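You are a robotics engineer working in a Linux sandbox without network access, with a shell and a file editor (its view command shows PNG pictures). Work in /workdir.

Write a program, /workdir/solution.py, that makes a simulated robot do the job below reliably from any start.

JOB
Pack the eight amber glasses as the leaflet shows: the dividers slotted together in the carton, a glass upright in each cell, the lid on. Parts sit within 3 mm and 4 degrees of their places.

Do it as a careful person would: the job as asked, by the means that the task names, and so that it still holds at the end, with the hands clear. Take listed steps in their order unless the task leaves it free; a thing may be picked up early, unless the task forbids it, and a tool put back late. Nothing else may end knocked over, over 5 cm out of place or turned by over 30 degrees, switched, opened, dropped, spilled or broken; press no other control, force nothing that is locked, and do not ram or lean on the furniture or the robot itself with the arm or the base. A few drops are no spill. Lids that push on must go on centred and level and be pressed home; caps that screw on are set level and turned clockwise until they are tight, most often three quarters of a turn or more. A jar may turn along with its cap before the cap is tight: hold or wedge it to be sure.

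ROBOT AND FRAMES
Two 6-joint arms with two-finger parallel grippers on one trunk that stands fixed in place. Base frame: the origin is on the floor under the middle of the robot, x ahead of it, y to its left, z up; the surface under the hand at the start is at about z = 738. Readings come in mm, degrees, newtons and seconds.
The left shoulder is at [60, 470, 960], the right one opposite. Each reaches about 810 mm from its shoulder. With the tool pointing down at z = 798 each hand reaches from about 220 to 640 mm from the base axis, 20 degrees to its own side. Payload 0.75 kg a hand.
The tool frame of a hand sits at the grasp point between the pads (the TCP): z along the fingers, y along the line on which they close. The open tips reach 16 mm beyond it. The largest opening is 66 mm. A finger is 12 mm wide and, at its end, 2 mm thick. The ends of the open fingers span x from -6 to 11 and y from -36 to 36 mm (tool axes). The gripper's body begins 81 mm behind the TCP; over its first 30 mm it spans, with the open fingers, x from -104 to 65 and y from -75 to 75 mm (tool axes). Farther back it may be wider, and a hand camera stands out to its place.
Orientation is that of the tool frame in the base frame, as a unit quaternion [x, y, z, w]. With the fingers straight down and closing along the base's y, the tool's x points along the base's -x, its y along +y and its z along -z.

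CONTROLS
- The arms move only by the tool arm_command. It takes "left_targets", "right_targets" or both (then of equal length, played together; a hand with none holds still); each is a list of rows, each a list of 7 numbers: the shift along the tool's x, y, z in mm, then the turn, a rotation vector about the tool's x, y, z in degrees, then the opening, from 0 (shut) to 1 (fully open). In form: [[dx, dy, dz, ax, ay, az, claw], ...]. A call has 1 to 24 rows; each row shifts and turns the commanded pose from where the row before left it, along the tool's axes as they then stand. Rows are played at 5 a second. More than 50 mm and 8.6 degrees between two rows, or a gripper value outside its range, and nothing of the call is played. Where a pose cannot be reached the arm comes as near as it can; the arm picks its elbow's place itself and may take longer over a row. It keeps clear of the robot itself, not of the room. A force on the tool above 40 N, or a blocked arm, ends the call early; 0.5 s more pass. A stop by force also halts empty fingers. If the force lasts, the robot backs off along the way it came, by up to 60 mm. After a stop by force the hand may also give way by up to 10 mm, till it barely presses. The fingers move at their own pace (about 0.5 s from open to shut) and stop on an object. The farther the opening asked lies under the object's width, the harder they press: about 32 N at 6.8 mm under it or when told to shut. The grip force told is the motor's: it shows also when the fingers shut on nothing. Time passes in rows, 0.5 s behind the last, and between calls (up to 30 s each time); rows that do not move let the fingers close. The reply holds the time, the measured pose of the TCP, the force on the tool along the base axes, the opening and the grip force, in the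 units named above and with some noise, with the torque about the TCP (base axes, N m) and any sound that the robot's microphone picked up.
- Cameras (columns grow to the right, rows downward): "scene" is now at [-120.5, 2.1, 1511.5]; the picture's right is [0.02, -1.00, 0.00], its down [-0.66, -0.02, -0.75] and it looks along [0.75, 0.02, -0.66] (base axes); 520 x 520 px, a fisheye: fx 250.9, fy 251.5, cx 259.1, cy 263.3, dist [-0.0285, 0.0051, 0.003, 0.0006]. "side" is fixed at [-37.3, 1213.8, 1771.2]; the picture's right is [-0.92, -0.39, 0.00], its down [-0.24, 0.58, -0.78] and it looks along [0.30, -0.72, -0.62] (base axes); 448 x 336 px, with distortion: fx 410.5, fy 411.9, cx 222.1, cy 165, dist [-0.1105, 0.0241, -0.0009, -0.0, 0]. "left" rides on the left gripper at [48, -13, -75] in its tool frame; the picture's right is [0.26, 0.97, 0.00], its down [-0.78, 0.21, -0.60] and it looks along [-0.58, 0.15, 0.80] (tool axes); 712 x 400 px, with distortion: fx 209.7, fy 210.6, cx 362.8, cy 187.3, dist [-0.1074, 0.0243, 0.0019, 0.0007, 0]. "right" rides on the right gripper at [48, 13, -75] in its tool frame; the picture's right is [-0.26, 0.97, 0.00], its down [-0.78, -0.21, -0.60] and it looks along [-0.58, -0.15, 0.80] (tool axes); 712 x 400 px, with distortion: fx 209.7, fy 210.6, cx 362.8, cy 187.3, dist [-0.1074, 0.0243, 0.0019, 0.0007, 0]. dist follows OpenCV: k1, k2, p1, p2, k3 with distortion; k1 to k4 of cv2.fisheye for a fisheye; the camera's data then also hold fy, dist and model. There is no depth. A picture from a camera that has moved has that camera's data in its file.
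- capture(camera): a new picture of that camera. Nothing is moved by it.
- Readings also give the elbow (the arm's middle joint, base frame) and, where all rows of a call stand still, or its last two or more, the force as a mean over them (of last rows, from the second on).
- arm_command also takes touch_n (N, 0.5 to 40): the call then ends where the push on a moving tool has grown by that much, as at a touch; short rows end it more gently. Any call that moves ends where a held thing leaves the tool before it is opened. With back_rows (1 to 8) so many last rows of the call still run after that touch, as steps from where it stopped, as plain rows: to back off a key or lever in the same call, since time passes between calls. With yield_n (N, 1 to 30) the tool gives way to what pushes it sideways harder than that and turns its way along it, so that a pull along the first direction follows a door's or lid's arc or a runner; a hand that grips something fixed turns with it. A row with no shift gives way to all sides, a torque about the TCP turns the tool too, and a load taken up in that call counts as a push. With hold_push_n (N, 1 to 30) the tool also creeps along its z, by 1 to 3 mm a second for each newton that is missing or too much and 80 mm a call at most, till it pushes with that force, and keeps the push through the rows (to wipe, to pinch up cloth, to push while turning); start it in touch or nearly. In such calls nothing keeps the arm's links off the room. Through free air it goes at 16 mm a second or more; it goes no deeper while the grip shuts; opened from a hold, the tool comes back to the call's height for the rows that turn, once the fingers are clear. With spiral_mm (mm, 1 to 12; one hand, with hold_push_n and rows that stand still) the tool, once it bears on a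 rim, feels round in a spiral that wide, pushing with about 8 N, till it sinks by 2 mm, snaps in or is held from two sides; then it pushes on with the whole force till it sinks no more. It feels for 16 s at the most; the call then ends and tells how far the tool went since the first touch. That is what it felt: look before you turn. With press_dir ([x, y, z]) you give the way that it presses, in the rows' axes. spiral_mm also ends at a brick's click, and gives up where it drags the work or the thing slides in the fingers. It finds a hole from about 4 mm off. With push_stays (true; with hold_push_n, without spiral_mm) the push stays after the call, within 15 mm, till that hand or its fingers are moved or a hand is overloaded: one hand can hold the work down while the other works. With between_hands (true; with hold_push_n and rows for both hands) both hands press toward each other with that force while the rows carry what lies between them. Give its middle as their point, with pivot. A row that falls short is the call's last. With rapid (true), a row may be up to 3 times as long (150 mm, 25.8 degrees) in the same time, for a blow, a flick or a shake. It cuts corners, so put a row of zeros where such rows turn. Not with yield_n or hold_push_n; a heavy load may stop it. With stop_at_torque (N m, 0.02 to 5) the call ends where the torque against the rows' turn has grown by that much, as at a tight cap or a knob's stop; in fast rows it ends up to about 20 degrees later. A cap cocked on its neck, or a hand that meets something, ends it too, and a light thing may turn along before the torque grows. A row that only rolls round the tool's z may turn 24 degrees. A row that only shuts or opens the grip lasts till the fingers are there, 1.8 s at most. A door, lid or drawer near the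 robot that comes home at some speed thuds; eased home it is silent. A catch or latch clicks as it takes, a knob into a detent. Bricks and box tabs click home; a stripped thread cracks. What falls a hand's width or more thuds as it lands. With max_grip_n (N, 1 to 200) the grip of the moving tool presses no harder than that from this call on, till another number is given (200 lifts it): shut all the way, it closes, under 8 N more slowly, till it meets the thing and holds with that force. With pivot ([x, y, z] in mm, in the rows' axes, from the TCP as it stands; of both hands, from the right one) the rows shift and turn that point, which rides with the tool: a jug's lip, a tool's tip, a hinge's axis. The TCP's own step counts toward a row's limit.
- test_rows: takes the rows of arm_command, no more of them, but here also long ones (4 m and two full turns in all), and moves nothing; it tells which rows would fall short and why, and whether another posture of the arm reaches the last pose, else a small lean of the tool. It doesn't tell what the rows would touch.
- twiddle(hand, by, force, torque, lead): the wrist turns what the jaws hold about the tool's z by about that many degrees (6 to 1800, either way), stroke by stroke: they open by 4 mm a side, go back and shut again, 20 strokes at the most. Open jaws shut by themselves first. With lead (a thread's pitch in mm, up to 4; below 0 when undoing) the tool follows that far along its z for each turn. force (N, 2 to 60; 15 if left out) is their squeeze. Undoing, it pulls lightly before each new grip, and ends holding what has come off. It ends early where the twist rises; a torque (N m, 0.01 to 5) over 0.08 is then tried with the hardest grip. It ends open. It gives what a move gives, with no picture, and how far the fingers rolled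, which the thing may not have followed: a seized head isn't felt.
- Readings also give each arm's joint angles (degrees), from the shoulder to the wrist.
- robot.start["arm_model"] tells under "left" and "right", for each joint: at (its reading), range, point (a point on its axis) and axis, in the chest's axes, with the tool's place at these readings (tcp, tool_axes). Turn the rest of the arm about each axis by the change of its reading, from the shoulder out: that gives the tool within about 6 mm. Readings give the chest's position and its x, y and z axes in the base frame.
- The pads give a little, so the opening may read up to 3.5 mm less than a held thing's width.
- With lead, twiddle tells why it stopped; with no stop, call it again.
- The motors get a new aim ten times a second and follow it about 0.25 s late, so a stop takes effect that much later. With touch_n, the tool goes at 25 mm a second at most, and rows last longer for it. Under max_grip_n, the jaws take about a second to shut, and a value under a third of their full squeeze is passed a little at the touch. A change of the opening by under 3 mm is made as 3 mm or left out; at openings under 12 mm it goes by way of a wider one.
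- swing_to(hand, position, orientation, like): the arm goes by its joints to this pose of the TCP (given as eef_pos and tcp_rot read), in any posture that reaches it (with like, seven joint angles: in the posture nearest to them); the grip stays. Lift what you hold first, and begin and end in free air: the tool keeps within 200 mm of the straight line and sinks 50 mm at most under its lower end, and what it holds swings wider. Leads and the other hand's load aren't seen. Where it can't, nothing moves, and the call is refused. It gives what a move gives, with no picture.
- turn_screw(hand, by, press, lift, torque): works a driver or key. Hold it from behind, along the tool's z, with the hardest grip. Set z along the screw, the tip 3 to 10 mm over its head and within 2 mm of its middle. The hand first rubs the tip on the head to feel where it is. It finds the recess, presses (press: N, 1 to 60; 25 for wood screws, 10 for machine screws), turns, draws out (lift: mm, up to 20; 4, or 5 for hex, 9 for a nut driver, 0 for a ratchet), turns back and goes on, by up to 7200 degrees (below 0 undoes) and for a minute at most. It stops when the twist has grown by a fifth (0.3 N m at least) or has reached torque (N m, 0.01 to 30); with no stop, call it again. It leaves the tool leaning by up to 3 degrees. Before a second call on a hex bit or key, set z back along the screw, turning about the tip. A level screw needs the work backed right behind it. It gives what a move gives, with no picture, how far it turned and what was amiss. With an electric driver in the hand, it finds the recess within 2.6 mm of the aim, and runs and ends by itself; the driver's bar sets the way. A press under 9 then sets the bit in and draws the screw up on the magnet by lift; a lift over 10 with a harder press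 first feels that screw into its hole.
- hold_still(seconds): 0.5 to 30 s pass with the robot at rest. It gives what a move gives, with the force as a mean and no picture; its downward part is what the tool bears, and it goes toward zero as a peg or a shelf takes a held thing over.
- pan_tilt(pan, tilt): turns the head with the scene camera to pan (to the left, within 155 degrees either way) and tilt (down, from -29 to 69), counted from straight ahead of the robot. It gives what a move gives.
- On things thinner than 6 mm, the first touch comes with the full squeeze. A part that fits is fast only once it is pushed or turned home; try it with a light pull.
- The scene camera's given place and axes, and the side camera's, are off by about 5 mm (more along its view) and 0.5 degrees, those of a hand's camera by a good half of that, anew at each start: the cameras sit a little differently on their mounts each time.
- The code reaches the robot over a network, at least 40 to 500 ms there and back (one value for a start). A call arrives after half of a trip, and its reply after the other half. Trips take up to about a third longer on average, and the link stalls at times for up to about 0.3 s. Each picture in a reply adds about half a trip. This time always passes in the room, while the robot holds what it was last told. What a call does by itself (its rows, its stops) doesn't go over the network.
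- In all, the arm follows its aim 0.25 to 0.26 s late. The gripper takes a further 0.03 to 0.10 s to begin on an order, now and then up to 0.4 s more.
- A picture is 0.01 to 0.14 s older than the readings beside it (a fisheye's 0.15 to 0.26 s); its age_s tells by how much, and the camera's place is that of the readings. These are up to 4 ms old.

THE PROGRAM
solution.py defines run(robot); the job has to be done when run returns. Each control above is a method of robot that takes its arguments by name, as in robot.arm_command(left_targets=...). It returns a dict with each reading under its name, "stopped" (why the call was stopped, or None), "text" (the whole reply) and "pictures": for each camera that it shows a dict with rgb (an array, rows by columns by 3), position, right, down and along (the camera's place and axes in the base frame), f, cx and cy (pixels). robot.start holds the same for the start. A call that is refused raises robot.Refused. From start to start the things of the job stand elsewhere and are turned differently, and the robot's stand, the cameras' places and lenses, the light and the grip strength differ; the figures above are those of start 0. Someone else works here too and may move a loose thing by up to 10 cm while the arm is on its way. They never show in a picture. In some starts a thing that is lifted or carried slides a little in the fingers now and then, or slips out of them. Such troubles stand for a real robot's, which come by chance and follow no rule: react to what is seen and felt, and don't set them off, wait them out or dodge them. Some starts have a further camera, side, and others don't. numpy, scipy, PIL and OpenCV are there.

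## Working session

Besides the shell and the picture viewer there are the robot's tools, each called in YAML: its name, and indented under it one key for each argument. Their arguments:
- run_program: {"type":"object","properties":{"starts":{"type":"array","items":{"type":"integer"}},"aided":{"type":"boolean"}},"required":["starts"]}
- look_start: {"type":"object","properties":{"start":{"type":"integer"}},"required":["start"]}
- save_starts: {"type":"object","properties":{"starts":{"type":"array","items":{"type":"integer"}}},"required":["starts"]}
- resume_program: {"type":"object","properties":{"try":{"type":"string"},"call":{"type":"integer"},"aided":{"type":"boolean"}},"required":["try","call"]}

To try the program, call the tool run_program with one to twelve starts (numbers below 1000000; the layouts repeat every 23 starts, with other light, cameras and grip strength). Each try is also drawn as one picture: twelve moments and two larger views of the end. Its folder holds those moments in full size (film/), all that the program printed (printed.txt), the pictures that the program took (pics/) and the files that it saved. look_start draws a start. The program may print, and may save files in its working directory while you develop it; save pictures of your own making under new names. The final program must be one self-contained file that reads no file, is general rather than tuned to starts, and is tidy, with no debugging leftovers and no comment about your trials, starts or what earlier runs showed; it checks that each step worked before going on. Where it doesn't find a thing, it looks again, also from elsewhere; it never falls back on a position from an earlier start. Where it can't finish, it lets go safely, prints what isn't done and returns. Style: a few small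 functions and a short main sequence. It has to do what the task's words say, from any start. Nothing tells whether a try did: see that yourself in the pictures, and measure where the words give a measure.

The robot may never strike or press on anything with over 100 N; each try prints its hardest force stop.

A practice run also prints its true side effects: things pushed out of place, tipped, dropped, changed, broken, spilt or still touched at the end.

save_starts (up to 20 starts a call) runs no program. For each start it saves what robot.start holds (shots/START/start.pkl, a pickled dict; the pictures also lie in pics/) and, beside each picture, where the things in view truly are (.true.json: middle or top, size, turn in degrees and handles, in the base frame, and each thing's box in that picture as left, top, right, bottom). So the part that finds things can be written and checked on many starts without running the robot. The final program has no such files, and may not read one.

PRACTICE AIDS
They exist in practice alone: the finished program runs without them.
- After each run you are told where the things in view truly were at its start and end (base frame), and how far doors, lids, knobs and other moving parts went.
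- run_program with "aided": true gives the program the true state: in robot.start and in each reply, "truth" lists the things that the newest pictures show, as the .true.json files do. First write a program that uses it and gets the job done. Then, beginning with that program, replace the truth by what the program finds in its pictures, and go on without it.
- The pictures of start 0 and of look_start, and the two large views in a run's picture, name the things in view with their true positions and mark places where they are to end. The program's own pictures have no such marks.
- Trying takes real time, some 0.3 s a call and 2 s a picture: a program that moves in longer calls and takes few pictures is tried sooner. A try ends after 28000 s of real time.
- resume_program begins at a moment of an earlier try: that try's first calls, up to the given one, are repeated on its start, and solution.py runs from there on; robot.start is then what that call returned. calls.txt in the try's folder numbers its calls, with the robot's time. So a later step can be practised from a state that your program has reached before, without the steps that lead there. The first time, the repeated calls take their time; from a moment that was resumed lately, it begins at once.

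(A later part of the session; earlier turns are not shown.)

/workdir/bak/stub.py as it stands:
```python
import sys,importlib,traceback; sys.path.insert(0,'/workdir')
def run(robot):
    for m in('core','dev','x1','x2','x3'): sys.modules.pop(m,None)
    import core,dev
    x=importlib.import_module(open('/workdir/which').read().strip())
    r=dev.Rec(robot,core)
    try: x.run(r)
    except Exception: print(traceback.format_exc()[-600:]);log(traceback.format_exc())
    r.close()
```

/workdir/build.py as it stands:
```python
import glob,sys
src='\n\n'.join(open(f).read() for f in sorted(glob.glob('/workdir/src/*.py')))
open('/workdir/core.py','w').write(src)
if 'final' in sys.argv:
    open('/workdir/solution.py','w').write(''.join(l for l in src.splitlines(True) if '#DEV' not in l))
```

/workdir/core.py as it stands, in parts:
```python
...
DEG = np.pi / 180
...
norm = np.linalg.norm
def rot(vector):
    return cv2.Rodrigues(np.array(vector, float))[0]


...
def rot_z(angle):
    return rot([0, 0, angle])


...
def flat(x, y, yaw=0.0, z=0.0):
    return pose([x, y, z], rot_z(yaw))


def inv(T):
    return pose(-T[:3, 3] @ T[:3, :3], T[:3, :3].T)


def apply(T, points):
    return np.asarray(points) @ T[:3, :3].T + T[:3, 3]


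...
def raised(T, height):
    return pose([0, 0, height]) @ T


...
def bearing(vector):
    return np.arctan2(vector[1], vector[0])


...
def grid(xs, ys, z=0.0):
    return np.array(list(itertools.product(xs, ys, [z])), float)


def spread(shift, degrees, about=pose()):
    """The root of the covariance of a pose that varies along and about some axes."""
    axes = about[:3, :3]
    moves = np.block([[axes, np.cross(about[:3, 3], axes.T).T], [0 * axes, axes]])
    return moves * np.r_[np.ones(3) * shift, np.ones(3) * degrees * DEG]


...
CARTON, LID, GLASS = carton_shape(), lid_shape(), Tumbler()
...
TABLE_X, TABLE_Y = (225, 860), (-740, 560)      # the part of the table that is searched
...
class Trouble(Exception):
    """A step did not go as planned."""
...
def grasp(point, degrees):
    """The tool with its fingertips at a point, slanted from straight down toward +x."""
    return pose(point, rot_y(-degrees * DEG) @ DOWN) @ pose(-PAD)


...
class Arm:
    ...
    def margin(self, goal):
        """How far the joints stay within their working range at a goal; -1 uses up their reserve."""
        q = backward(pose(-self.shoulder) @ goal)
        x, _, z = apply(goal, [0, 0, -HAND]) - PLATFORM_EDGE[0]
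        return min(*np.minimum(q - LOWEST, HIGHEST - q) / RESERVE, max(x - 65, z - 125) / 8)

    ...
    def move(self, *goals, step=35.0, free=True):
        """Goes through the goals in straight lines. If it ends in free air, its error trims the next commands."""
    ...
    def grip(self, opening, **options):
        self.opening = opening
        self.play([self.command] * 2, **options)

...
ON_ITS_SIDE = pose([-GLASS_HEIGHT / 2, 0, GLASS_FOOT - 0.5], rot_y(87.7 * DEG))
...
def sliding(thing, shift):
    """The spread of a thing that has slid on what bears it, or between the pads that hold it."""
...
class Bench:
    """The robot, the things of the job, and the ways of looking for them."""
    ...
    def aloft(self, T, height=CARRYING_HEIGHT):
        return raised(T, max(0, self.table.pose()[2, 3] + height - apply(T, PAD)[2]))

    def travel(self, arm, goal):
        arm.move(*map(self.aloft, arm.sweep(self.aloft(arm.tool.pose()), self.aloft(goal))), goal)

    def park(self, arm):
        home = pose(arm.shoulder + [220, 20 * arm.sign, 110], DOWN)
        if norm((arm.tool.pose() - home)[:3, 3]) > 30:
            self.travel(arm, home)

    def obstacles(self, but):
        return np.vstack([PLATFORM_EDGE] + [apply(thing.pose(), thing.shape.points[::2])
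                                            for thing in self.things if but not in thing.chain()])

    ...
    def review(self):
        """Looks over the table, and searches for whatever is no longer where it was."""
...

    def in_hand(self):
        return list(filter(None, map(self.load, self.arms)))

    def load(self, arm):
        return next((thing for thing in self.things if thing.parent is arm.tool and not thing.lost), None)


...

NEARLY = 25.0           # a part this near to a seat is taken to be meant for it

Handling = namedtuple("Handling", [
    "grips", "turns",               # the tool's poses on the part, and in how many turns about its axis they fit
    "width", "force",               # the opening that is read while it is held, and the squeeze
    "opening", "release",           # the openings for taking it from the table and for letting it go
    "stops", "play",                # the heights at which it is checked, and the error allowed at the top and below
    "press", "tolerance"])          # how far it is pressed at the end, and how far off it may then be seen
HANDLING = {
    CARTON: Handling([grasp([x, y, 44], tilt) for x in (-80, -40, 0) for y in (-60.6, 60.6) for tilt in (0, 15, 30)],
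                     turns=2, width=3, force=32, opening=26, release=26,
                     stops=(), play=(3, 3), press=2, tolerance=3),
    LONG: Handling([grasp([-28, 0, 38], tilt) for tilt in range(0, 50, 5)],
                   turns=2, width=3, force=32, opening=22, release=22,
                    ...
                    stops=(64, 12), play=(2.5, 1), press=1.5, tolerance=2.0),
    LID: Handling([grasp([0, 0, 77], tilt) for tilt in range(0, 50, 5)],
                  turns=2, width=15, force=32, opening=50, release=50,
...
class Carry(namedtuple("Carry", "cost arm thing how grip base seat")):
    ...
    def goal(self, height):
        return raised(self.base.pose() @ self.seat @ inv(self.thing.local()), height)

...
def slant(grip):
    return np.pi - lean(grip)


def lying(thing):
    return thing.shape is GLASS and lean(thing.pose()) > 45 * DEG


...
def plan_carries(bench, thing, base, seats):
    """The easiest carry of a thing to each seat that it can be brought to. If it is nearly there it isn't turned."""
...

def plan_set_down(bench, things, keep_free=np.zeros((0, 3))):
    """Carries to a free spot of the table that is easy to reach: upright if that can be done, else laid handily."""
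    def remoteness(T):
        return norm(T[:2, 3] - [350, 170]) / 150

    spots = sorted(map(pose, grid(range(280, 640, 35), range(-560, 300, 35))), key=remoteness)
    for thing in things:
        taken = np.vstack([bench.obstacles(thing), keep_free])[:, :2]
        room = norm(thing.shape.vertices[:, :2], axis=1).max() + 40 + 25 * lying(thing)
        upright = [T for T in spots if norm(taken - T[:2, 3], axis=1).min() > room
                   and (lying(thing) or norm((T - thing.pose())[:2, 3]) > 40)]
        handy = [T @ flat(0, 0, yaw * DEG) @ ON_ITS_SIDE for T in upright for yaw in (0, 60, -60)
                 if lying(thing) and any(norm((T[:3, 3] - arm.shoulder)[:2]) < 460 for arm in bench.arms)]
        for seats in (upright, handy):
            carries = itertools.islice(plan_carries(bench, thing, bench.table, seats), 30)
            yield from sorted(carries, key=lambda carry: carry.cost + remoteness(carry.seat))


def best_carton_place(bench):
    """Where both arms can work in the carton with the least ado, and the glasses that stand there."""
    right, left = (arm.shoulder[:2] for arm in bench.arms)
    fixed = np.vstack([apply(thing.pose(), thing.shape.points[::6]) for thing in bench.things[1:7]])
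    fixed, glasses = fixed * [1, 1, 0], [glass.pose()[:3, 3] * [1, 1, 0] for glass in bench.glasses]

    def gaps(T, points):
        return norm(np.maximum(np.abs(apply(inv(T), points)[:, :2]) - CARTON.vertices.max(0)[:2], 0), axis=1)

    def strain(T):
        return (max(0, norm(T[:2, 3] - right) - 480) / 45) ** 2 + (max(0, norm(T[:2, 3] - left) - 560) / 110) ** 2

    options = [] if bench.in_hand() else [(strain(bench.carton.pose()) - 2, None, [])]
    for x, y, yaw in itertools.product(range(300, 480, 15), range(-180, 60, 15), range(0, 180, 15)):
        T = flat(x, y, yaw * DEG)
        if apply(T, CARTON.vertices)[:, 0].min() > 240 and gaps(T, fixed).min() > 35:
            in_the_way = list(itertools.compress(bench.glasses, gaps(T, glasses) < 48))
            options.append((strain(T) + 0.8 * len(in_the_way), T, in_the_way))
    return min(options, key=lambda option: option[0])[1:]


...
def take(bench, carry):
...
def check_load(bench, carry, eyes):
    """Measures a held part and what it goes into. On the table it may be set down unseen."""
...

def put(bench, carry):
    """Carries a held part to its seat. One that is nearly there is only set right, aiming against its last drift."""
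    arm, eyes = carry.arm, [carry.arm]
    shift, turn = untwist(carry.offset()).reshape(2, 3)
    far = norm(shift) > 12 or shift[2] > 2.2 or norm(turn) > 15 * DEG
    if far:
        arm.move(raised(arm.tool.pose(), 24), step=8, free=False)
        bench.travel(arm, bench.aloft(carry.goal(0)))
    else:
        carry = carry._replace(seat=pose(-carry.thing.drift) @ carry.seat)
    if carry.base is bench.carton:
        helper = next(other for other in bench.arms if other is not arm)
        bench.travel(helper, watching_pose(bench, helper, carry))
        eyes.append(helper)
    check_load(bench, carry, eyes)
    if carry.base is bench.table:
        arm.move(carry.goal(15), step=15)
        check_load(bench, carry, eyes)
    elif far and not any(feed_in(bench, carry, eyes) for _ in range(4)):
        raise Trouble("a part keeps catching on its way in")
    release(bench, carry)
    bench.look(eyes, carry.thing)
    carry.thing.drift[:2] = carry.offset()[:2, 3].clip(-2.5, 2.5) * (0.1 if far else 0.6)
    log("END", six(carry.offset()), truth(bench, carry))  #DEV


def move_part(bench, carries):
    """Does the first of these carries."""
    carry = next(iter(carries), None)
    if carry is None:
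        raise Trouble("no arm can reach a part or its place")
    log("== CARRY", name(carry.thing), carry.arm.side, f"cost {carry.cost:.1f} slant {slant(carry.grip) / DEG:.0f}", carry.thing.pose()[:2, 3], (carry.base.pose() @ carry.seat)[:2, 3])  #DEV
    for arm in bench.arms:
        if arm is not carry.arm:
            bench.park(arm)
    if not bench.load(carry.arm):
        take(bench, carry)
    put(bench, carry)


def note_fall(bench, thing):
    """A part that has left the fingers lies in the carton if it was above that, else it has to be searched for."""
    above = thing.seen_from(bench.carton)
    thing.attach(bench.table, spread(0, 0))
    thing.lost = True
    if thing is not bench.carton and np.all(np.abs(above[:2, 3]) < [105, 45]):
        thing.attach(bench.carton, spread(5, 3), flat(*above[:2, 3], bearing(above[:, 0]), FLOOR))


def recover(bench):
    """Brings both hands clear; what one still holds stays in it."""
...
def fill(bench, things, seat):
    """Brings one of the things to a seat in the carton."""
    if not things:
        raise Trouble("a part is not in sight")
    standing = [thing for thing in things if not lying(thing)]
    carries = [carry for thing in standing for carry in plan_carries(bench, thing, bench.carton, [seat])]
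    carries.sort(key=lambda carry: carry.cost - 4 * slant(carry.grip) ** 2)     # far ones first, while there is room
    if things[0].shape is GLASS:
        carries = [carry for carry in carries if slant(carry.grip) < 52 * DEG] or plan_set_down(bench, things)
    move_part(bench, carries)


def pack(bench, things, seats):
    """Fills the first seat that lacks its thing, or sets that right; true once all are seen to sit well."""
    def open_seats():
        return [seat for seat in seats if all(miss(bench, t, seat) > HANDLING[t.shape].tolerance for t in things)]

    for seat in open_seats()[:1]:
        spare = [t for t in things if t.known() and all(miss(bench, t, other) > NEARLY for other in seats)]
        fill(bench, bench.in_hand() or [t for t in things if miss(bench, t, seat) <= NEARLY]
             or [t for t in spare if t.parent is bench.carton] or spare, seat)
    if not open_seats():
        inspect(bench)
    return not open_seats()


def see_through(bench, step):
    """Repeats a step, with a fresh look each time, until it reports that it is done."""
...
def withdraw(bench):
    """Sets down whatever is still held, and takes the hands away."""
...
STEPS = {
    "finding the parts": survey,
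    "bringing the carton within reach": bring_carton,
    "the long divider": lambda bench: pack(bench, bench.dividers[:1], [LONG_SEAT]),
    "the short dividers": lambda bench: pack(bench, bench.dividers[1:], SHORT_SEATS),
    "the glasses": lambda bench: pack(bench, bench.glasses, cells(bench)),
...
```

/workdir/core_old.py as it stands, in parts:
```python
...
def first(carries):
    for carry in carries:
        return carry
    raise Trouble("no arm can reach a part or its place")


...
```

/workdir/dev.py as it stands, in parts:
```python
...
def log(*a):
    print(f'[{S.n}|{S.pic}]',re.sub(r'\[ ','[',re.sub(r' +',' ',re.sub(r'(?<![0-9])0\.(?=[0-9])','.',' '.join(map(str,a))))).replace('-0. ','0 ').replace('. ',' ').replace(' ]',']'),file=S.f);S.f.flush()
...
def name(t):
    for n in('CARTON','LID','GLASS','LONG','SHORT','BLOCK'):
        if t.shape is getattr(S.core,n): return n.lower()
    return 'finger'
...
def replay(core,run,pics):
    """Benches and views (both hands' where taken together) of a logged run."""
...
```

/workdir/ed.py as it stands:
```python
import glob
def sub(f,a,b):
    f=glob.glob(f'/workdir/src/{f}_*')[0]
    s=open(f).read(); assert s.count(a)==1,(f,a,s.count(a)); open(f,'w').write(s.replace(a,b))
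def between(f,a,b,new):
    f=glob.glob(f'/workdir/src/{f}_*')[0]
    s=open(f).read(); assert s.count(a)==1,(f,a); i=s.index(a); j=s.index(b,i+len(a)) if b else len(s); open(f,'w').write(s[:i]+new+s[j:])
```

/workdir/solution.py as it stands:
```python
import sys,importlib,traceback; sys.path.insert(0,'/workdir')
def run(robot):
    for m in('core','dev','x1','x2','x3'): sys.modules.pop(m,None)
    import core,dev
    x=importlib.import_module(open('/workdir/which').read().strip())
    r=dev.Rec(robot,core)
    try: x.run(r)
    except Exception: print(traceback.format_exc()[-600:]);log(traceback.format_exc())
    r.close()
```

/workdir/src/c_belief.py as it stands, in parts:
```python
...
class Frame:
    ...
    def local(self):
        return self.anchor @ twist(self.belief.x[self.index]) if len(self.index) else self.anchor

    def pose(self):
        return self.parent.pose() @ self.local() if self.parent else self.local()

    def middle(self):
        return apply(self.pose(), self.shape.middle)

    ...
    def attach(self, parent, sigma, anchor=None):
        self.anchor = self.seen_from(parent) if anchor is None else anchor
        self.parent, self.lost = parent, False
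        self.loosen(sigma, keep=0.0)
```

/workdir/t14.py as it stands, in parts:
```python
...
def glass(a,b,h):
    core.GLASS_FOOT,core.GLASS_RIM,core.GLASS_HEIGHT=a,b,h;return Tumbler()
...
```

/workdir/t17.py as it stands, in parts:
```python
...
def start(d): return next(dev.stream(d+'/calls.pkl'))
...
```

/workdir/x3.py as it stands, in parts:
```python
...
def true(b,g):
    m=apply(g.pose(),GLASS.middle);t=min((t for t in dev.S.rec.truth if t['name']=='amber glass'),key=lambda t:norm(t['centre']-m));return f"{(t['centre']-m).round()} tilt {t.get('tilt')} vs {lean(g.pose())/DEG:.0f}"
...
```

```bash
cd /workdir && cp -r src bak/src028 && cat x3.py && cat > /tmp/e.py <<'E'
from ed import *
sub('g',"LID: Handling([grasp([0, 0, 77], tilt) for tilt in range(0, 50, 5)],","LID: Handling([grasp([0, 0, 77], tilt) for tilt in range(0, 60, 5)],")
sub('g','''        upright = [T for T in spots if norm(taken - T[:2, 3], axis=1).min() > room
''','''        upright = [T for T in spots if min(norm(taken - T[:2, 3], axis=1).min(), WORK_AREA_Y - T[1, 3]) > room
''')
sub('g','''NEARLY = 25.0           # a part this near to a seat is taken to be meant for it
''','''NEARLY = 25.0           # a part this near to a seat is taken to be meant for it
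WORK_AREA_Y = 335.0     # nothing is set down farther left, where other things stand
''')
between('h','def move_part','def note_fall','''def pick_up(bench, carry):
    log("== CARRY", name(carry.thing), carry.arm.side, f"cost {carry.cost:.1f} slant {slant(carry.grip) / DEG:.0f}", carry.thing.pose()[:2, 3], (carry.base.pose() @ carry.seat)[:2, 3])  #DEV
    for arm in bench.arms:
        if arm is not carry.arm:
            bench.park(arm)
    if not bench.load(carry.arm):
        take(bench, carry)


def move_part(bench, carries):
    """Does the first of these carries."""
    carry = next(iter(carries), None)
    if carry is None:
        raise Trouble("no arm can reach a part or its place")
    pick_up(bench, carry)
    put(bench, carry)


def draw_near(bench, glass):
    """Draws a glass that no hand reaches nearer with the lid. The other hand may have to pass the lid first."""
    carry = plan_hook(bench, glass)
    if carry:
        arm, back = carry.arm, bench.nearest_arm(glass).shoulder - glass.middle()
        back = rot_z(bearing(back))[:, 0]
        pick_up(bench, carry)
        hoist(bench, carry)
        check_load(bench, carry, [arm])
        arm.move(carry.goal(0), step=8, free=False)
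        arm.move(pose(110 * back) @ carry.goal(0), pose(95 * back) @ carry.goal(0), step=5, free=False)
        glass.attach(bench.table, sliding(glass, 10), pose(95 * back) @ glass.local())
        glass.lost = True
    move_part(bench, plan_set_down(bench, [bench.lid]))


''')
sub('h','''        arm.move(raised(arm.tool.pose(), 24), step=8, free=False)
        bench.travel(arm, bench.aloft(carry.goal(0)))
''','''        hoist(bench, carry)
''')
sub('h','''def put(bench''','''def hoist(bench, carry):
    carry.arm.move(raised(carry.arm.tool.pose(), 24), step=8, free=False)
    bench.travel(carry.arm, bench.aloft(carry.goal(0)))


def put(bench''')
sub('g','''def best_carton_place''','''def plan_hook(bench, glass):
    """A carry that brings the lid over a glass, with its far wall just behind it."""
    way = flat(*glass.middle()[:2], bearing(glass.middle() - bench.nearest_arm(glass).shoulder))
    behind, _, top = apply(inv(way) @ glass.local(), GLASS.vertices).max(0)
    seat = way @ flat(behind - 110, 0, z=max(6, top - 54))
    return next(plan_carries(bench, bench.lid, bench.table, [seat]), None)


def best_carton_place''')
sub('f','''    def in_hand(self):''','''    def nearest_arm(self, thing):
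        return min(self.arms, key=lambda arm: norm(arm.shoulder - thing.middle()))

    def in_hand(self):''')
sub('i','''        carries = [carry for carry in carries if slant(carry.grip) < 52 * DEG] or plan_set_down(bench, things)
    move_part(bench, carries)
''','''        carries = [carry for carry in carries if slant(carry.grip) < 52 * DEG]
        carries = carries or list(itertools.islice(plan_set_down(bench, things), 1))
    if not carries and things[0].shape is GLASS and things[0].parent is bench.table:
        draw_near(bench, things[0])
        raise Trouble("a glass was out of reach")
    move_part(bench, carries)
''')
sub('i','''    for seat in open_seats()[:1]:
''','''    if set(bench.in_hand()) - set(things):
        move_part(bench, plan_set_down(bench, bench.in_hand()))
    for seat in open_seats()[:1]:
''')
E
python3 - < /tmp/e.py && python3 build.py; python3 - <<'E'
import json,glob
for f in glob.glob('/workdir/shots/12/pics/*.true.json'):
    d=json.load(open(f))
    for t in (d if isinstance(d,list) else d['things']):
        if 'glass' not in t['name'] and 'divider' not in t['name']: print(t)
E
```

```text
"""Practice: lets glasses fall and stands them up again."""
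from core import *
import dev
def true(b,g):
    m=apply(g.pose(),GLASS.middle);t=min((t for t in dev.S.rec.truth if t['name']=='amber glass'),key=lambda t:norm(t['centre']-m));return f"{(t['centre']-m).round()} tilt {t.get('tilt')} vs {lean(g.pose())/DEG:.0f}"
def stand(b):
    L=[g for g in b.glasses if g.known() and (lying(g) or g in b.in_hand())]
    if L:
        log('LYING',true(b,L[0]));move_part(b,plan_set_down(b,L));log('AFTER',true(b,L[0]))
    return not L
def run(robot):
    b=Bench(robot);recover(b);b.review();inspect(b);rng=np.random.default_rng(1)
    for k in range(7):
        try:
            G=[g for g in b.glasses if g.known() and not lying(g)];g=G[rng.integers(len(G))];c=next(plan_set_down(b,[g]),None)
            if not c: continue
            recover(b);take(b,c);c.arm.move(b.aloft(c.arm.tool.pose()),step=15)
            obs=b.obstacles(g)[:,:2];P=[p for p in rng.uniform([300,-250],[660,380],(300,2)) if norm(obs-p,axis=1).min()>70]
            d=next(plan_carries(b,g,b.table,[flat(*p) for p in P]),c);b.travel(c.arm,b.aloft(d.goal(0)));T=c.arm.tool.pose()
            log('DROP',g.pose()[:2,3]);c.arm.opening=66;c.arm.move(pose([*rng.normal(size=2)*25,0])@T@twist([0,0,0,0,.2,0]),step=30)
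            recover(b);see_through(b,stand)
        except Trouble as e:
            log('GAVE UP',e);withdraw(b)
            for g in b.glasses:
                if g.lost or lying(g): b.glasses=[h for h in b.glasses if h is not g];b.things=[h for h in b.things if not h.lost]
{'name': 'carton lid', 'centre': [530.0, -575.0, 781.0], 'size': [255.0, 135.0, 90.0], 'yaw': 162.0, 'tilt': 0, 'foot_top_z': [736.0, 826.0], 'box': [219, 50, 274, 101]}
{'name': 'slotted block', 'centre': [444.0, -381.0, 747.0], 'size': [80.0, 128.0, 22.0], 'yaw': 6.0, 'tilt': 0, 'foot_top_z': [736.0, 758.0], 'box': [238, 101, 258, 129]}
{'name': 'arrow block', 'centre': [415.0, 366.0, 765.0], 'size': [48.0, 20.0, 58.0], 'yaw': -84.0, 'tilt': 0, 'foot_top_z': [736.0, 794.0], 'box': [166, 277, 180, 295]}
{'name': 'carton lid', 'centre': [530.0, -575.0, 781.0], 'size': [255.0, 135.0, 90.0], 'yaw': 162.0, 'tilt': 0, 'foot_top_z': [736.0, 826.0], 'box': [383, 162, 429, 228]}
{'name': 'slotted block', 'centre': [444.0, -381.0, 747.0], 'size': [80.0, 128.0, 22.0], 'yaw': 6.0, 'tilt': 0, 'foot_top_z': [736.0, 758.0], 'box': [352, 194, 383, 217]}
{'name': 'arrow block', 'centre': [415.0, 366.0, 765.0], 'size': [48.0, 20.0, 58.0], 'yaw': -84.0, 'tilt': 0, 'foot_top_z': [736.0, 794.0], 'box': [167, 183, 184, 197]}
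{'name': 'carton lid', 'centre': [530.0, -575.0, 781.0], 'size': [255.0, 135.0, 90.0], 'yaw': 162.0, 'tilt': 0, 'foot_top_z': [736.0, 826.0], 'box': [174, 178, 258, 269]}
{'name': 'slotted block', 'centre': [444.0, -381.0, 747.0], 'size': [80.0, 128.0, 22.0], 'yaw': 6.0, 'tilt': 0, 'foot_top_z': [736.0, 758.0], 'box': [262, 148, 314, 189]}
{'name': 'arrow block', 'centre': [415.0, 366.0, 765.0], 'size': [48.0, 20.0, 58.0], 'yaw': -84.0, 'tilt': 0, 'foot_top_z': [736.0, 794.0], 'box': [611, 41, 703, 74]}
{'name': 'carton lid', 'centre': [530.0, -575.0, 781.0], 'size': [255.0, 135.0, 90.0], 'yaw': 162.0, 'tilt': 0, 'foot_top_z': [736.0, 826.0], 'box': [-552, -82, 74, 138]}
{'name': 'slotted block', 'centre': [444.0, -381.0, 747.0], 'size': [80.0, 128.0, 22.0], 'yaw': 6.0, 'tilt': 0, 'foot_top_z': [736.0, 758.0], 'box': [132, 88, 169, 136]}
{'name': 'arrow block', 'centre': [415.0, 366.0, 765.0], 'size': [48.0, 20.0, 58.0], 'yaw': -84.0, 'tilt': 0, 'foot_top_z': [736.0, 794.0], 'box': [467, 162, 500, 186]}
```

View /workdir/runs/027_start242/film.png

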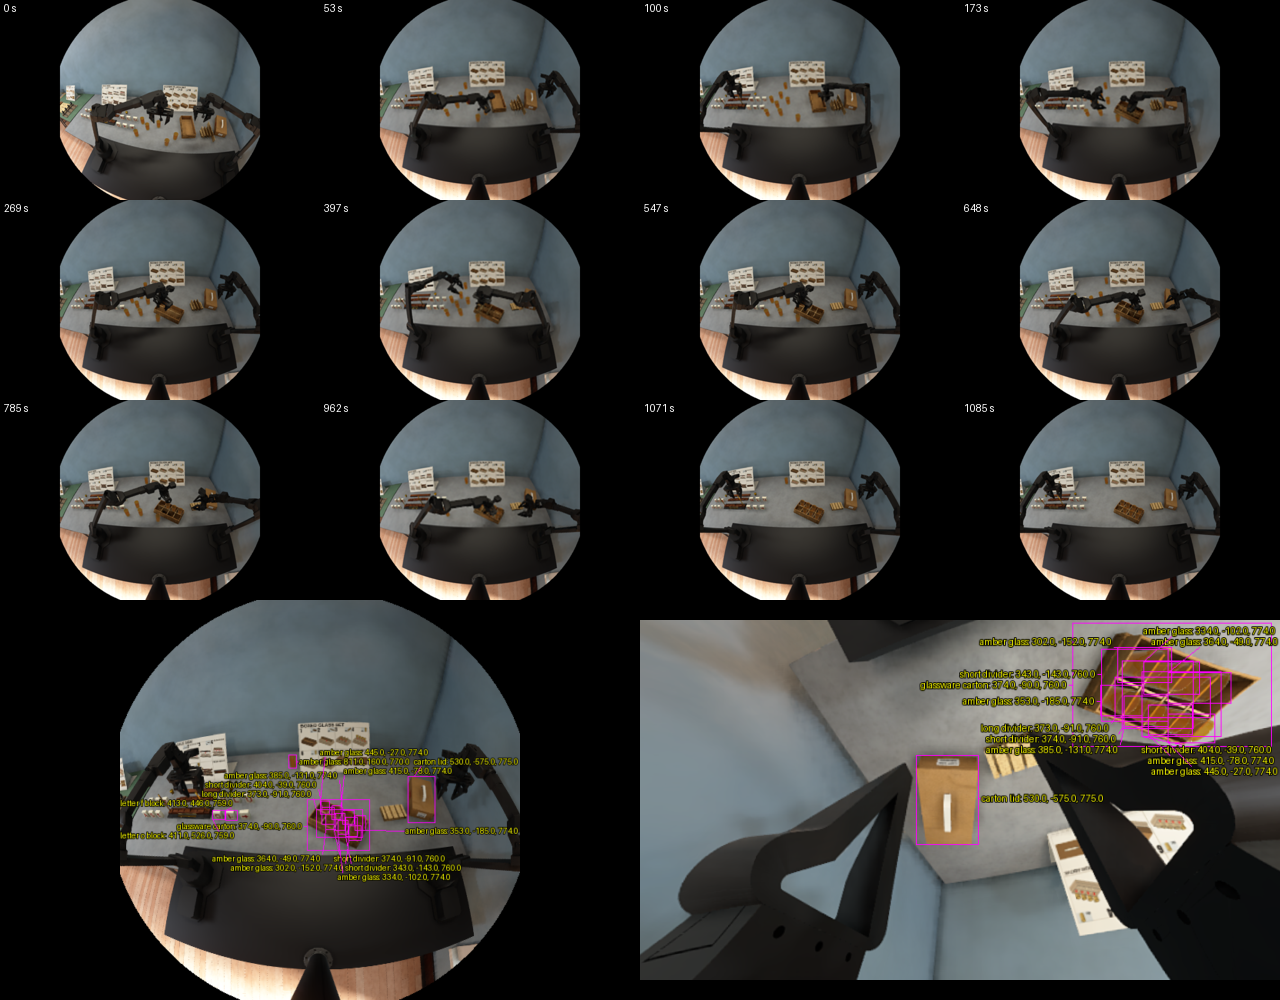

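```bash
cd /workdir && cat > x4.py <<'E'
"""Practice: draws the farthest glass nearer with the lid."""
from core import *
import core,dev,os
def run(robot):
    b=Bench(robot);S=list(STEPS.values())
    see_through(b,S[0])
    R=lambda g:norm((g.middle()-b.nearest_arm(g).shoulder)[:2]);g=max(b.glasses,key=R)
    real=norm(g.middle()[:2]-[714,161])<15
    for s in S[1:4 if real else 2]: see_through(b,s)
    if not real:
        a=b.nearest_arm(g);d=rot_z(bearing(g.middle()-a.shoulder))[:,0]
        if int(abs(robot.start['left_eef_pos'][0])*10)%2:
            c=next(plan_set_down(b,[g]));pick_up(b,c);T=c.arm.tool.pose();c.arm.move(raised(T,30),step=8)
            d=rot_z(bearing(g.middle()-c.arm.shoulder))[:,0];P=pose(g.middle())
            c.arm.move(pose(-15*d)@P@pose(R=rot(-.6*d))@inv(P)@c.arm.tool.pose());c.arm.grip(66);log('DROPPED');recover(b);b.review()
        pc,dn,taboo=core.plan_carries,core.plan_hook,[g]
        core.plan_carries=lambda b,t,*a:iter([]) if t in taboo else pc(b,t,*a)
        def hook(b,t):
            c=dn(b,t);log('HOOK',bool(c),six(t.pose()),R(t))
            if c: taboo.clear()
            return c
        core.plan_hook=hook
    try:
        for s in S[4:]: see_through(b,s)
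        log('FINISHED []')
    finally: withdraw(b)
E
echo x4 > which; sed -i "s/'x3')/'x3','x4')/" bak/stub.py; cp bak/stub.py solution.py
cat > t38.py <<'E'
"""Plans the hook for far glasses."""
import core,dev,builtins,numpy as np
from core import *
n,b,v=next(dev.replay(core,'027_start242',[172]));builtins.log=lambda *a:0
g=[g for g in b.glasses if g.parent is b.table][0];print(six(g.pose()),g.lost)
print(plan_hook(b,g));c=next(plan_set_down(b,[b.lid]));print(c.arm.side,c.cost,slant(c.grip)/DEG,six(c.seat));b.lid.attach(b.table,spread(0,0),c.seat)
for x in (811,830,850,870):
    g.attach(b.table,spread(0,0),flat(x,160));c=plan_hook(b,g);print(norm((g.middle()-b.arms[1].shoulder)[:2]),c and (c.arm.side,c.cost,slant(c.grip)/DEG,six(c.seat)))
E
export OPENBLAS_NUM_THREADS=1; time python3 t38.py
```

```text
[813.1 170.2 729.7   0.    0.    0. ] False
None
right 1.5398867472252182 24.999999999999996 [ 630. -175.    0.    0.    0.    0.]
812.3354110218266 None
829.9301295892324 None
848.5163640142717 None
867.1655090004446 None
real	0m1.423s
user	0m0.834s
sys	0m0.206s
```

```bash
cd /workdir && cat > /tmp/e.py <<'E'
from ed import *
sub('g','''WORK_AREA_Y = 335.0     # nothing is set down farther left, where other things stand
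''','''BORDER = grid(range(*TABLE_X, 10), [325])       # nothing is set down farther left, where other things stand
''')
sub('g','''NEARLY = 25.0           #''','''NEARLY = 25.0                                   #''')
between('g','def plan_set_down','def plan_hook','''def gaps(shape, T, points):
    """How far points lie from an upright shape, as seen from above."""
    return norm(np.maximum(np.abs(apply(inv(T), points)[:, :2]) - shape.vertices.max(0)[:2], 0), axis=1)


def plan_set_down(bench, things, keep_free=BORDER):
    """Carries to a free spot of the table that is easy to reach: upright if that can be done, else laid handily."""
    def remoteness(T):
        return norm(T[:2, 3] - [350, 170]) / 150

    spots = sorted(map(pose, grid(range(280, 640, 35), range(-560, 300, 35))), key=remoteness)
    for thing in things:
        taken = np.vstack([bench.obstacles(thing), keep_free, BORDER])
        upright = [T @ flat(0, 0, yaw * DEG) for T in spots for yaw in range(0, 1 if thing.shape is GLASS else 180, 30)
                   if lying(thing) or norm((T - thing.pose())[:2, 3]) > 40]
        upright = [T for T in upright if gaps(thing.shape, T, taken).min() > 37 + 25 * lying(thing)]
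        handy = [T @ flat(0, 0, yaw * DEG) @ ON_ITS_SIDE for T in upright for yaw in (0, 60, -60)
                 if lying(thing) and any(norm((T[:3, 3] - arm.shoulder)[:2]) < 460 for arm in bench.arms)]
        for seats in (upright, handy):
            carries = itertools.islice(plan_carries(bench, thing, bench.table, seats), 30)
            yield from sorted(carries, key=lambda carry: carry.cost + remoteness(carry.seat))


''')
between('g','    fixed, glasses = fixed','    def strain','''    glasses = [glass.middle() for glass in bench.glasses]

''')
sub('g','gaps(T, fixed)','gaps(CARTON, T, fixed)');sub('g','gaps(T, glasses)','gaps(CARTON, T, glasses)')
E
python3 - < /tmp/e.py && python3 build.py; export OPENBLAS_NUM_THREADS=1; time python3 t38.py
```

```text
[813.1 170.2 729.7   0.    0.    0. ] False
None
right 1.0335209314949645 14.999999999999982 [ 560. -140.    0.    0.    0.   60.]
812.3354110218266 None
829.9301295892324 None
848.5163640142717 None
867.1655090004446 None
real	0m1.339s
user	0m1.227s
sys	0m0.058s
```

```bash
cd /workdir && cat > t39.py <<'E'
import core,dev,builtins,numpy as np
from core import *
n,b,v=next(dev.replay(core,'027_start242',[172]));builtins.log=lambda *a:0
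tb=b.table.pose();S=[]
for x in range(280,660,15):
  for y in range(-150,151,15):
    for yaw in range(0,180,15):
        T=flat(x,y,yaw*DEG)
        m=min(max(min(a.margin(G),a.margin(b.aloft(G))) for t in(0,np.pi) for g in HANDLING[LID].grips[1::2] for G in [tb@T@flat(0,0,t)@g]) for a in b.arms)
        if m>-.6:S.append((x,y,yaw))
print(len(S),[s for s in S if s[0]>=565])
for c in [(374,-90,58),(315,-60,90),(381,-93,0),(350,-107,76),(424,-113,30),(378,-138,101),(405,-87,0),(390,-60,15)]:
    P=apply(flat(*c[:2],c[2]*DEG),CARTON.points);print(c,max((round(gaps(LID,flat(x,y,w*DEG),P).min()),x,y,w) for x,y,w in S if x>350))
E
export OPENBLAS_NUM_THREADS=1; time python3 t39.py
```

```text
2853 [(565, -45, 165), (565, -15, 0), (565, 0, 0), (565, 0, 90), (565, 15, 0), (565, 45, 15), (580, -45, 165), (580, 0, 0), (580, 45, 15)]
(374, -90, 58) (31, 355, 150, 30)
(315, -60, 90) (115, 565, 0, 90)
(381, -93, 0) (63, 370, 135, 15)
(350, -107, 76) (52, 565, 0, 90)
(424, -113, 30) (128, 355, 150, 30)
(378, -138, 101) (71, 355, 135, 15)
(405, -87, 0) (62, 355, 135, 15)
(390, -60, 15) (63, 355, 135, 15)
real	0m23.818s
user	0m22.909s
sys	0m0.052s
```

```bash
cd /workdir && cat > /tmp/e.py <<'E'
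from ed import *
between('g','        upright = [T @ flat','        handy =','''        room, yaws = (37 + 25 * lying(thing), [0]) if thing.shape is GLASS else (18, range(0, 180, 15))
        upright = [T @ flat(0, 0, yaw * DEG) for T in spots for yaw in yaws
                   if lying(thing) or norm((T - thing.pose())[:2, 3]) > 40]
        upright = [T for T in upright if gaps(thing.shape, T, taken).min() > room]
''')
E
python3 - < /tmp/e.py && python3 build.py; export OPENBLAS_NUM_THREADS=1; time python3 t38.py
```

```text
[813.1 170.2 729.7   0.    0.    0. ] False
None
right 0.8666180639182899 4.999999999999995 [ 525. -140.    0.    0.    0.   60.]
812.3354110218266 None
829.9301295892324 None
848.5163640142717 None
867.1655090004446 None
real	0m1.699s
user	0m1.581s
sys	0m0.080s
```

```bash
cd /workdir && cat > /tmp/e.py <<'E'
from ed import *
sub('g','''def plan_hook''','''def plan_pass(bench, thing):
    """Carries to a free spot where either arm can take a thing."""
    def ease(T):
        tools = [bench.table.pose() @ T @ flat(0, 0, turn) @ grip for turn in (0, np.pi) for grip in grips]
        return min(max(min(arm.margin(G), arm.margin(bench.aloft(G))) for G in tools) for arm in bench.arms)

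    taken, grips = np.vstack([bench.obstacles(thing), BORDER]), HANDLING[thing.shape].grips[::2]
    seats = [flat(x, y, yaw * DEG) for x, y, _ in grid(range(340, 580, 15), range(-60, 180, 15))
             for yaw in range(0, 180, 15)]
    seats = [T for T in seats if gaps(thing.shape, T, taken).min() > 12]
    return plan_carries(bench, thing, bench.table, sorted(seats, key=ease, reverse=True))


def plan_hook''')
sub('h','''    move_part(bench, plan_set_down(bench, [bench.lid]))
''','''    move_part(bench, plan_set_down(bench, [bench.lid]) if carry else plan_pass(bench, bench.lid))
''')
E
python3 - < /tmp/e.py && python3 build.py; sed -i 's/plan_set_down(b,\[b.lid\])/plan_pass(b,b.lid)/' t38.py; export OPENBLAS_NUM_THREADS=1; time python3 t38.py
```

```text
[813.1 170.2 729.7   0.    0.    0. ] False
None
right 3.7608416179843047 29.99999999999999 [340. 150.   0.   0.   0.  60.]
812.3354110218266 ('left', np.float64(2.7473688329514627), np.float64(45.0), array([729. , 193.8,  26. ,   0. ,   0. , 157.6]))
829.9301295892324 ('left', np.float64(3.172013167303436), np.float64(49.99999999999999), array([747.7, 193.1,  26. ,   0. ,   0. , 158.1]))
848.5163640142717 ('left', np.float64(3.705637080973597), np.float64(54.999999999999986), array([767.4, 192.4,  26. ,   0. ,   0. , 158.6]))
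867.1655090004446 None
real	0m2.545s
user	0m2.426s
sys	0m0.052s
```

run_program:
  starts: [242,3,18,10,2,13]
  aided: true

```text
start 242: the program ran to its end; ended at 1253 s after 583 calls; force stops 0; side effects: none; picture: runs/029_start242/film.png
truly, at the start (base frame, mm): glassware carton middle [508.0, -178.0, 760.0], turned -174.0 degrees; long divider middle [449.0, -429.0, 764.0], turned 6.0 degrees; short divider middle [439.0, -333.0, 764.0], turned 6.0 degrees; short divider middle [442.0, -365.0, 764.0], turned 6.0 degrees; short divider middle [446.0, -397.0, 764.0], turned 6.0 degrees; amber glass middle [566.0, 193.0, 770.0], turned 28.0 degrees; amber glass middle [345.0, 300.0, 770.0], turned -151.0 degrees; amber glass middle [508.0, 284.0, 770.0], turned -171.0 degrees; amber glass middle [714.0, 161.0, 770.0], turned 165.0 degrees; amber glass middle [490.0, 113.0, 770.0], turned -99.0 degrees; amber glass middle [296.0, 12.0, 770.0], turned 91.0 degrees; amber glass middle [442.0, 215.0, 770.0], turned 11.0 degrees; amber glass middle [368.0, -60.0, 770.0], turned 48.0 degrees; carton lid middle [530.0, -575.0, 775.0], turned 162.0 degrees; slotted block middle [444.0, -381.0, 741.0], turned 6.0 degrees; arrow block middle [415.0, 366.0, 759.0], turned -84.0 degrees
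truly, at the end (base frame, mm): glassware carton middle [373.0, -92.0, 760.0], turned -120.0 degrees; long divider middle [373.0, -91.0, 760.0], turned 61.0 degrees; short divider middle [373.0, -92.0, 760.0], turned -30.0 degrees; short divider middle [403.0, -39.0, 760.0], turned -29.0 degrees; short divider middle [344.0, -144.0, 760.0], turned -29.0 degrees; amber glass middle [413.0, -81.0, 774.0], turned 10.0 degrees; amber glass middle [391.0, 1.0, 774.0], turned 161.0 degrees; amber glass middle [443.0, -29.0, 774.0], turned 140.0 degrees; amber glass middle [353.0, -184.0, 774.0], turned 115.0 degrees; amber glass middle [385.0, -134.0, 774.0], turned -178.0 degrees; amber glass middle [362.0, -51.0, 774.0], turned 133.0 degrees; amber glass middle [302.0, -156.0, 774.0], turned 22.0 degrees; amber glass middle [332.0, -103.0, 774.0], turned 40.0 degrees; carton lid middle [374.0, -92.0, 803.0], turned -120.0 degrees; letter f block middle [413.0, 446.0, 759.0], turned -92.0 degrees; letter o block middle [411.0, 526.0, 759.0], turned -90.0 degrees

start 3: the program ran to its end; ended at 1027 s after 470 calls; force stops 0; side effects: none; picture: runs/029_start3/film.png
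truly, at the start (base frame, mm): glassware carton middle [500.0, -50.0, 761.0], turned -96.0 degrees; long divider middle [502.0, -376.0, 765.0], turned -3.0 degrees; short divider middle [507.0, -280.0, 765.0], turned -3.0 degrees; short divider middle [505.0, -312.0, 765.0], turned -3.0 degrees; short divider middle [504.0, -344.0, 765.0], turned -3.0 degrees; amber glass middle [614.0, -43.0, 771.0], turned 88.0 degrees; amber glass middle [540.0, 186.0, 771.0], turned 125.0 degrees; amber glass middle [663.0, 25.0, 771.0], turned 81.0 degrees; amber glass middle [664.0, 142.0, 771.0], turned -92.0 degrees; amber glass middle [673.0, -170.0, 771.0], turned 138.0 degrees; amber glass middle [424.0, 369.0, 771.0], turned -74.0 degrees; amber glass middle [372.0, -109.0, 771.0], turned 108.0 degrees; amber glass middle [566.0, 293.0, 771.0], turned 29.0 degrees; carton lid middle [539.0, -564.0, 776.0], turned -82.0 degrees; slotted block middle [505.0, -328.0, 742.0], turned -3.0 degrees; arrow block middle [508.0, 413.0, 760.0], turned -92.0 degrees
truly, at the end (base frame, mm): glassware carton middle [310.0, -61.0, 761.0], turned -89.0 degrees; long divider middle [502.0, -376.0, 765.0], turned -3.0 degrees; short divider middle [507.0, -280.0, 765.0], turned -3.0 degrees; short divider middle [505.0, -312.0, 765.0], turned -3.0 degrees; short divider middle [504.0, -344.0, 765.0], turned -3.0 degrees; amber glass middle [338.0, -31.0, 775.0], turned 6.0 degrees; amber glass middle [339.0, 28.0, 775.0], turned 95.0 degrees; amber glass middle [277.0, 28.0, 775.0], turned 101.0 degrees; amber glass middle [340.0, -152.0, 775.0], turned -122.0 degrees; amber glass middle [340.0, -91.0, 775.0], turned 68.0 degrees; amber glass middle [279.0, -32.0, 775.0], turned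 -104.0 degrees; amber glass middle [280.0, -91.0, 775.0], turned 48.0 degrees; amber glass middle [281.0, -150.0, 775.0], turned -1.0 degrees; carton lid middle [311.0, -63.0, 804.0], turned 91.0 degrees; arrow block middle [508.0, 413.0, 760.0], turned -92.0 degrees; letter f block middle [517.0, 493.0, 760.0], turned -99.0 degrees
Trying again: a glass was out of reach.
Trying again: a glass was out of reach.

start 18: the program ran to its end; ended at 1305 s after 528 calls; force stops 0; side effects: none; picture: runs/029_start18/film.png
truly, at the start (base frame, mm): glassware carton middle [407.0, -84.0, 763.0], turned -163.0 degrees; long divider middle [535.0, -315.0, 767.0], turned -4.0 degrees; short divider middle [541.0, -219.0, 767.0], turned -4.0 degrees; short divider middle [539.0, -251.0, 767.0], turned -4.0 degrees; short divider middle [537.0, -283.0, 767.0], turned -4.0 degrees; amber glass middle [456.0, 187.0, 773.0], turned 95.0 degrees; amber glass middle [547.0, 234.0, 773.0], turned -155.0 degrees; amber glass middle [730.0, 305.0, 773.0], turned 91.0 degrees; amber glass middle [689.0, -73.0, 773.0], turned 135.0 degrees; amber glass middle [650.0, 307.0, 773.0], turned 99.0 degrees; amber glass middle [516.0, 390.0, 773.0], turned -163.0 degrees; amber glass middle [349.0, 296.0, 773.0], turned 94.0 degrees; amber glass middle [584.0, 91.0, 773.0], turned -159.0 degrees; carton lid middle [599.0, -496.0, 778.0], turned 174.0 degrees; slotted block middle [538.0, -267.0, 744.0], turned -4.0 degrees; arrow block middle [454.0, 459.0, 762.0], turned -84.0 degrees
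truly, at the end (base frame, mm): glassware carton middle [407.0, -83.0, 763.0], turned -163.0 degrees; long divider middle [508.0, -350.0, 767.0], turned 6.0 degrees; short divider middle [490.0, -256.0, 767.0], turned 6.0 degrees; short divider middle [495.0, -287.0, 767.0], turned 7.0 degrees; short divider middle [499.0, -319.0, 767.0], turned 7.0 degrees; amber glass middle [486.0, -28.0, 777.0], turned 53.0 degrees; amber glass middle [330.0, -138.0, 777.0], turned -164.0 degrees; amber glass middle [444.0, -102.0, 777.0], turned 58.0 degrees; amber glass middle [312.0, -80.0, 777.0], turned 93.0 degrees; amber glass middle [387.0, -121.0, 777.0], turned 115.0 degrees; amber glass middle [427.0, -45.0, 777.0], turned 172.0 degrees; amber glass middle [369.0, -63.0, 777.0], turned 131.0 degrees; amber glass middle [502.0, -86.0, 777.0], turned -134.0 degrees; carton lid middle [407.0, -81.0, 806.0], turned -163.0 degrees; arrow block middle [454.0, 459.0, 762.0], turned -84.0 degrees; letter f block middle [452.0, 539.0, 762.0], turned -92.0 degrees
Trying again: a part is not where it should be.
Trying again: a glass was out of reach.

start 10: the program ran to its end; ended at 1733 s after 711 calls; force stops 0; side effects: none; picture: runs/029_start10/film.png
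truly, at the start (base frame, mm): glassware carton middle [431.0, -88.0, 768.0], turned -8.0 degrees; long divider middle [525.0, -335.0, 772.0], turned 4.0 degrees; short divider middle [519.0, -239.0, 772.0], turned 4.0 degrees; short divider middle [521.0, -271.0, 772.0], turned 4.0 degrees; short divider middle [523.0, -303.0, 772.0], turned 4.0 degrees; amber glass middle [638.0, 45.0, 778.0], turned -18.0 degrees; amber glass middle [567.0, 139.0, 778.0], turned -140.0 degrees; amber glass middle [467.0, 160.0, 778.0], turned -82.0 degrees; amber glass middle [493.0, 84.0, 778.0], turned 128.0 degrees; amber glass middle [583.0, 239.0, 778.0], turned 19.0 degrees; amber glass middle [655.0, 166.0, 778.0], turned 133.0 degrees; amber glass middle [644.0, -95.0, 778.0], turned 95.0 degrees; amber glass middle [406.0, 313.0, 778.0], turned -14.0 degrees; carton lid middle [619.0, -503.0, 783.0], turned -158.0 degrees; arrow block middle [477.0, 426.0, 767.0], turned -85.0 degrees; letter u block middle [587.0, 427.0, 767.0], turned -94.0 degrees
truly, at the end (base frame, mm): glassware carton middle [314.0, -58.0, 768.0], turned 89.0 degrees; long divider middle [525.0, -335.0, 772.0], turned 4.0 degrees; short divider middle [519.0, -239.0, 772.0], turned 4.0 degrees; short divider middle [521.0, -271.0, 772.0], turned 4.0 degrees; short divider middle [523.0, -303.0, 772.0], turned 4.0 degrees; amber glass middle [286.0, 33.0, 782.0], turned -9.0 degrees; amber glass middle [343.0, -29.0, 782.0], turned -131.0 degrees; amber glass middle [284.0, -88.0, 782.0], turned -68.0 degrees; amber glass middle [282.0, -148.0, 782.0], turned 108.0 degrees; amber glass middle [346.0, 33.0, 782.0], turned -23.0 degrees; amber glass middle [343.0, -148.0, 782.0], turned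 102.0 degrees; amber glass middle [343.0, -89.0, 782.0], turned 26.0 degrees; amber glass middle [283.0, -27.0, 782.0], turned -37.0 degrees; carton lid middle [314.0, -58.0, 811.0], turned 89.0 degrees; arrow block middle [477.0, 426.0, 767.0], turned -85.0 degrees; letter f block middle [476.0, 506.0, 767.0], turned -92.0 degrees
Trying again: a glass was out of reach.
Trying again: a glass was out of reach.

start 2: the program ran to its end; ended at 887 s after 351 calls; force stops 3, the hardest at 51 N; side effects: none; picture: runs/029_start2/film.png
truly, at the start (base frame, mm): glassware carton middle [382.0, -92.0, 770.0], turned -3.0 degrees; long divider middle [498.0, -323.0, 774.0], turned -2.0 degrees; short divider middle [502.0, -227.0, 774.0], turned -2.0 degrees; short divider middle [500.0, -259.0, 774.0], turned -2.0 degrees; short divider middle [499.0, -291.0, 774.0], turned -2.0 degrees; amber glass middle [604.0, 301.0, 780.0], turned -55.0 degrees; amber glass middle [619.0, -76.0, 780.0], turned -179.0 degrees; amber glass middle [364.0, 395.0, 780.0], turned 148.0 degrees; amber glass middle [363.0, 252.0, 780.0], turned -138.0 degrees; amber glass middle [650.0, 215.0, 780.0], turned -85.0 degrees; amber glass middle [545.0, 68.0, 780.0], turned -156.0 degrees; amber glass middle [287.0, 88.0, 780.0], turned 105.0 degrees; amber glass middle [521.0, 257.0, 780.0], turned -25.0 degrees; carton lid middle [553.0, -520.0, 785.0], turned -48.0 degrees; slotted block middle [500.0, -275.0, 751.0], turned -2.0 degrees
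truly, at the end (base frame, mm): glassware carton middle [379.0, -94.0, 770.0], turned -2.0 degrees; long divider middle [503.0, -350.0, 774.0], turned 17.0 degrees; short divider middle [471.0, -264.0, 774.0], turned 17.0 degrees; short divider middle [481.0, -292.0, 774.0], turned 17.0 degrees; short divider middle [496.0, -319.0, 774.0], turned 17.0 degrees; amber glass middle [304.0, -102.0, 763.0], turned -131.0 degrees; amber glass middle [354.0, -66.0, 784.0], turned -154.0 degrees; amber glass middle [406.0, -95.0, 764.0], turned 59.0 degrees; amber glass middle [420.0, -58.0, 784.0], turned -124.0 degrees; amber glass middle [467.0, -128.0, 784.0], turned -154.0 degrees; amber glass middle [364.0, -132.0, 782.0], turned -165.0 degrees; amber glass middle [471.0, -66.0, 784.0], turned 70.0 degrees; amber glass middle [279.0, -129.0, 785.0], turned -40.0 degrees; carton lid middle [559.0, -437.0, 785.0], turned 18.0 degrees; arrow block middle [458.0, 453.0, 769.0], turned -90.0 degrees; letter f block middle [463.0, 533.0, 769.0], turned -97.0 degrees
Trying again: the right arm was stopped: stopped in row 9 (right hand): the force on the tool passed its limit at 51 N (the readings are from after the stop); the commanded pose is now the measured one.
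Trying again: the right arm was stopped: stopped in row 11 (right hand): the force on the tool passed its limit at 40 N (the readings are from after the stop); the commanded pose is now the measured one.
Trying again: the right arm was stopped: stopped in row 7 (right hand): the force on the tool passed its limit at 40 N (the readings are from after the stop); the commanded pose is now the measured one.
Trying again: a part slipped from the fingers.
Traceback (most recent call last):
  File "solution.py", line 7, in run
    try: x.run(r)
         ~~~~~^^^
  File "/workdir/x4.py", line 24, in run
    for s in S[4:]: see_through(b,s)
                    ~~~~~~~~~~~^^^^^
  File "/workdir/core.py", line 1411, in see_through
    raise Trouble(trouble) from None
core.Trouble: the fingers missed a part

start 13: the program ran to its end; ended at 1137 s after 526 calls; force stops 0; side effects: none; picture: runs/029_start13/film.png
truly, at the start (base frame, mm): glassware carton middle [492.0, 13.0, 774.0], turned -91.0 degrees; long divider middle [435.0, -274.0, 778.0], turned 14.0 degrees; short divider middle [412.0, -181.0, 778.0], turned 14.0 degrees; short divider middle [420.0, -212.0, 778.0], turned 14.0 degrees; short divider middle [428.0, -243.0, 778.0], turned 14.0 degrees; amber glass middle [652.0, -151.0, 785.0], turned -131.0 degrees; amber glass middle [612.0, 55.0, 785.0], turned 27.0 degrees; amber glass middle [375.0, 334.0, 785.0], turned -11.0 degrees; amber glass middle [335.0, 60.0, 785.0], turned 163.0 degrees; amber glass middle [434.0, 210.0, 785.0], turned -99.0 degrees; amber glass middle [584.0, 342.0, 785.0], turned 64.0 degrees; amber glass middle [486.0, 440.0, 785.0], turned 27.0 degrees; amber glass middle [292.0, 217.0, 785.0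], turned -55.0 degrees; carton lid middle [527.0, -467.0, 789.0], turned 66.0 degrees; slotted block middle [424.0, -228.0, 755.0], turned 14.0 degrees; arrow block middle [450.0, 513.0, 773.0], turned -86.0 degrees
truly, at the end (base frame, mm): glassware carton middle [389.0, -60.0, 774.0], turned -166.0 degrees; long divider middle [435.0, -274.0, 778.0], turned 14.0 degrees; short divider middle [412.0, -181.0, 778.0], turned 14.0 degrees; short divider middle [420.0, -212.0, 778.0], turned 14.0 degrees; short divider middle [428.0, -243.0, 778.0], turned 14.0 degrees; amber glass middle [425.0, -81.0, 789.0], turned 163.0 degrees; amber glass middle [293.0, -55.0, 789.0], turned 30.0 degrees; amber glass middle [409.0, -23.0, 789.0], turned 3.0 degrees; amber glass middle [309.0, -112.0, 789.0], turned 158.0 degrees; amber glass middle [366.0, -97.0, 789.0], turned -145.0 degrees; amber glass middle [484.0, -67.0, 789.0], turned -11.0 degrees; amber glass middle [468.0, -9.0, 789.0], turned 0.0 degrees; amber glass middle [352.0, -38.0, 789.0], turned -33.0 degrees; carton lid middle [390.0, -59.0, 817.0], turned -165.0 degrees; arrow block middle [450.0, 513.0, 773.0], turned -86.0 degrees; letter f block middle [451.0, 593.0, 773.0], turned -94.0 degrees
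Trying again: the left arm was stopped: stopped in row 5 (left hand): the held thing left the tool; the commanded pose is now the measured one.
Trying again: the left arm was stopped: stopped in row 6 (left hand): the held thing left the tool; the commanded pose is now the measured one.
Trying again: a glass was out of reach.
Trying again: a glass was out of reach.
```

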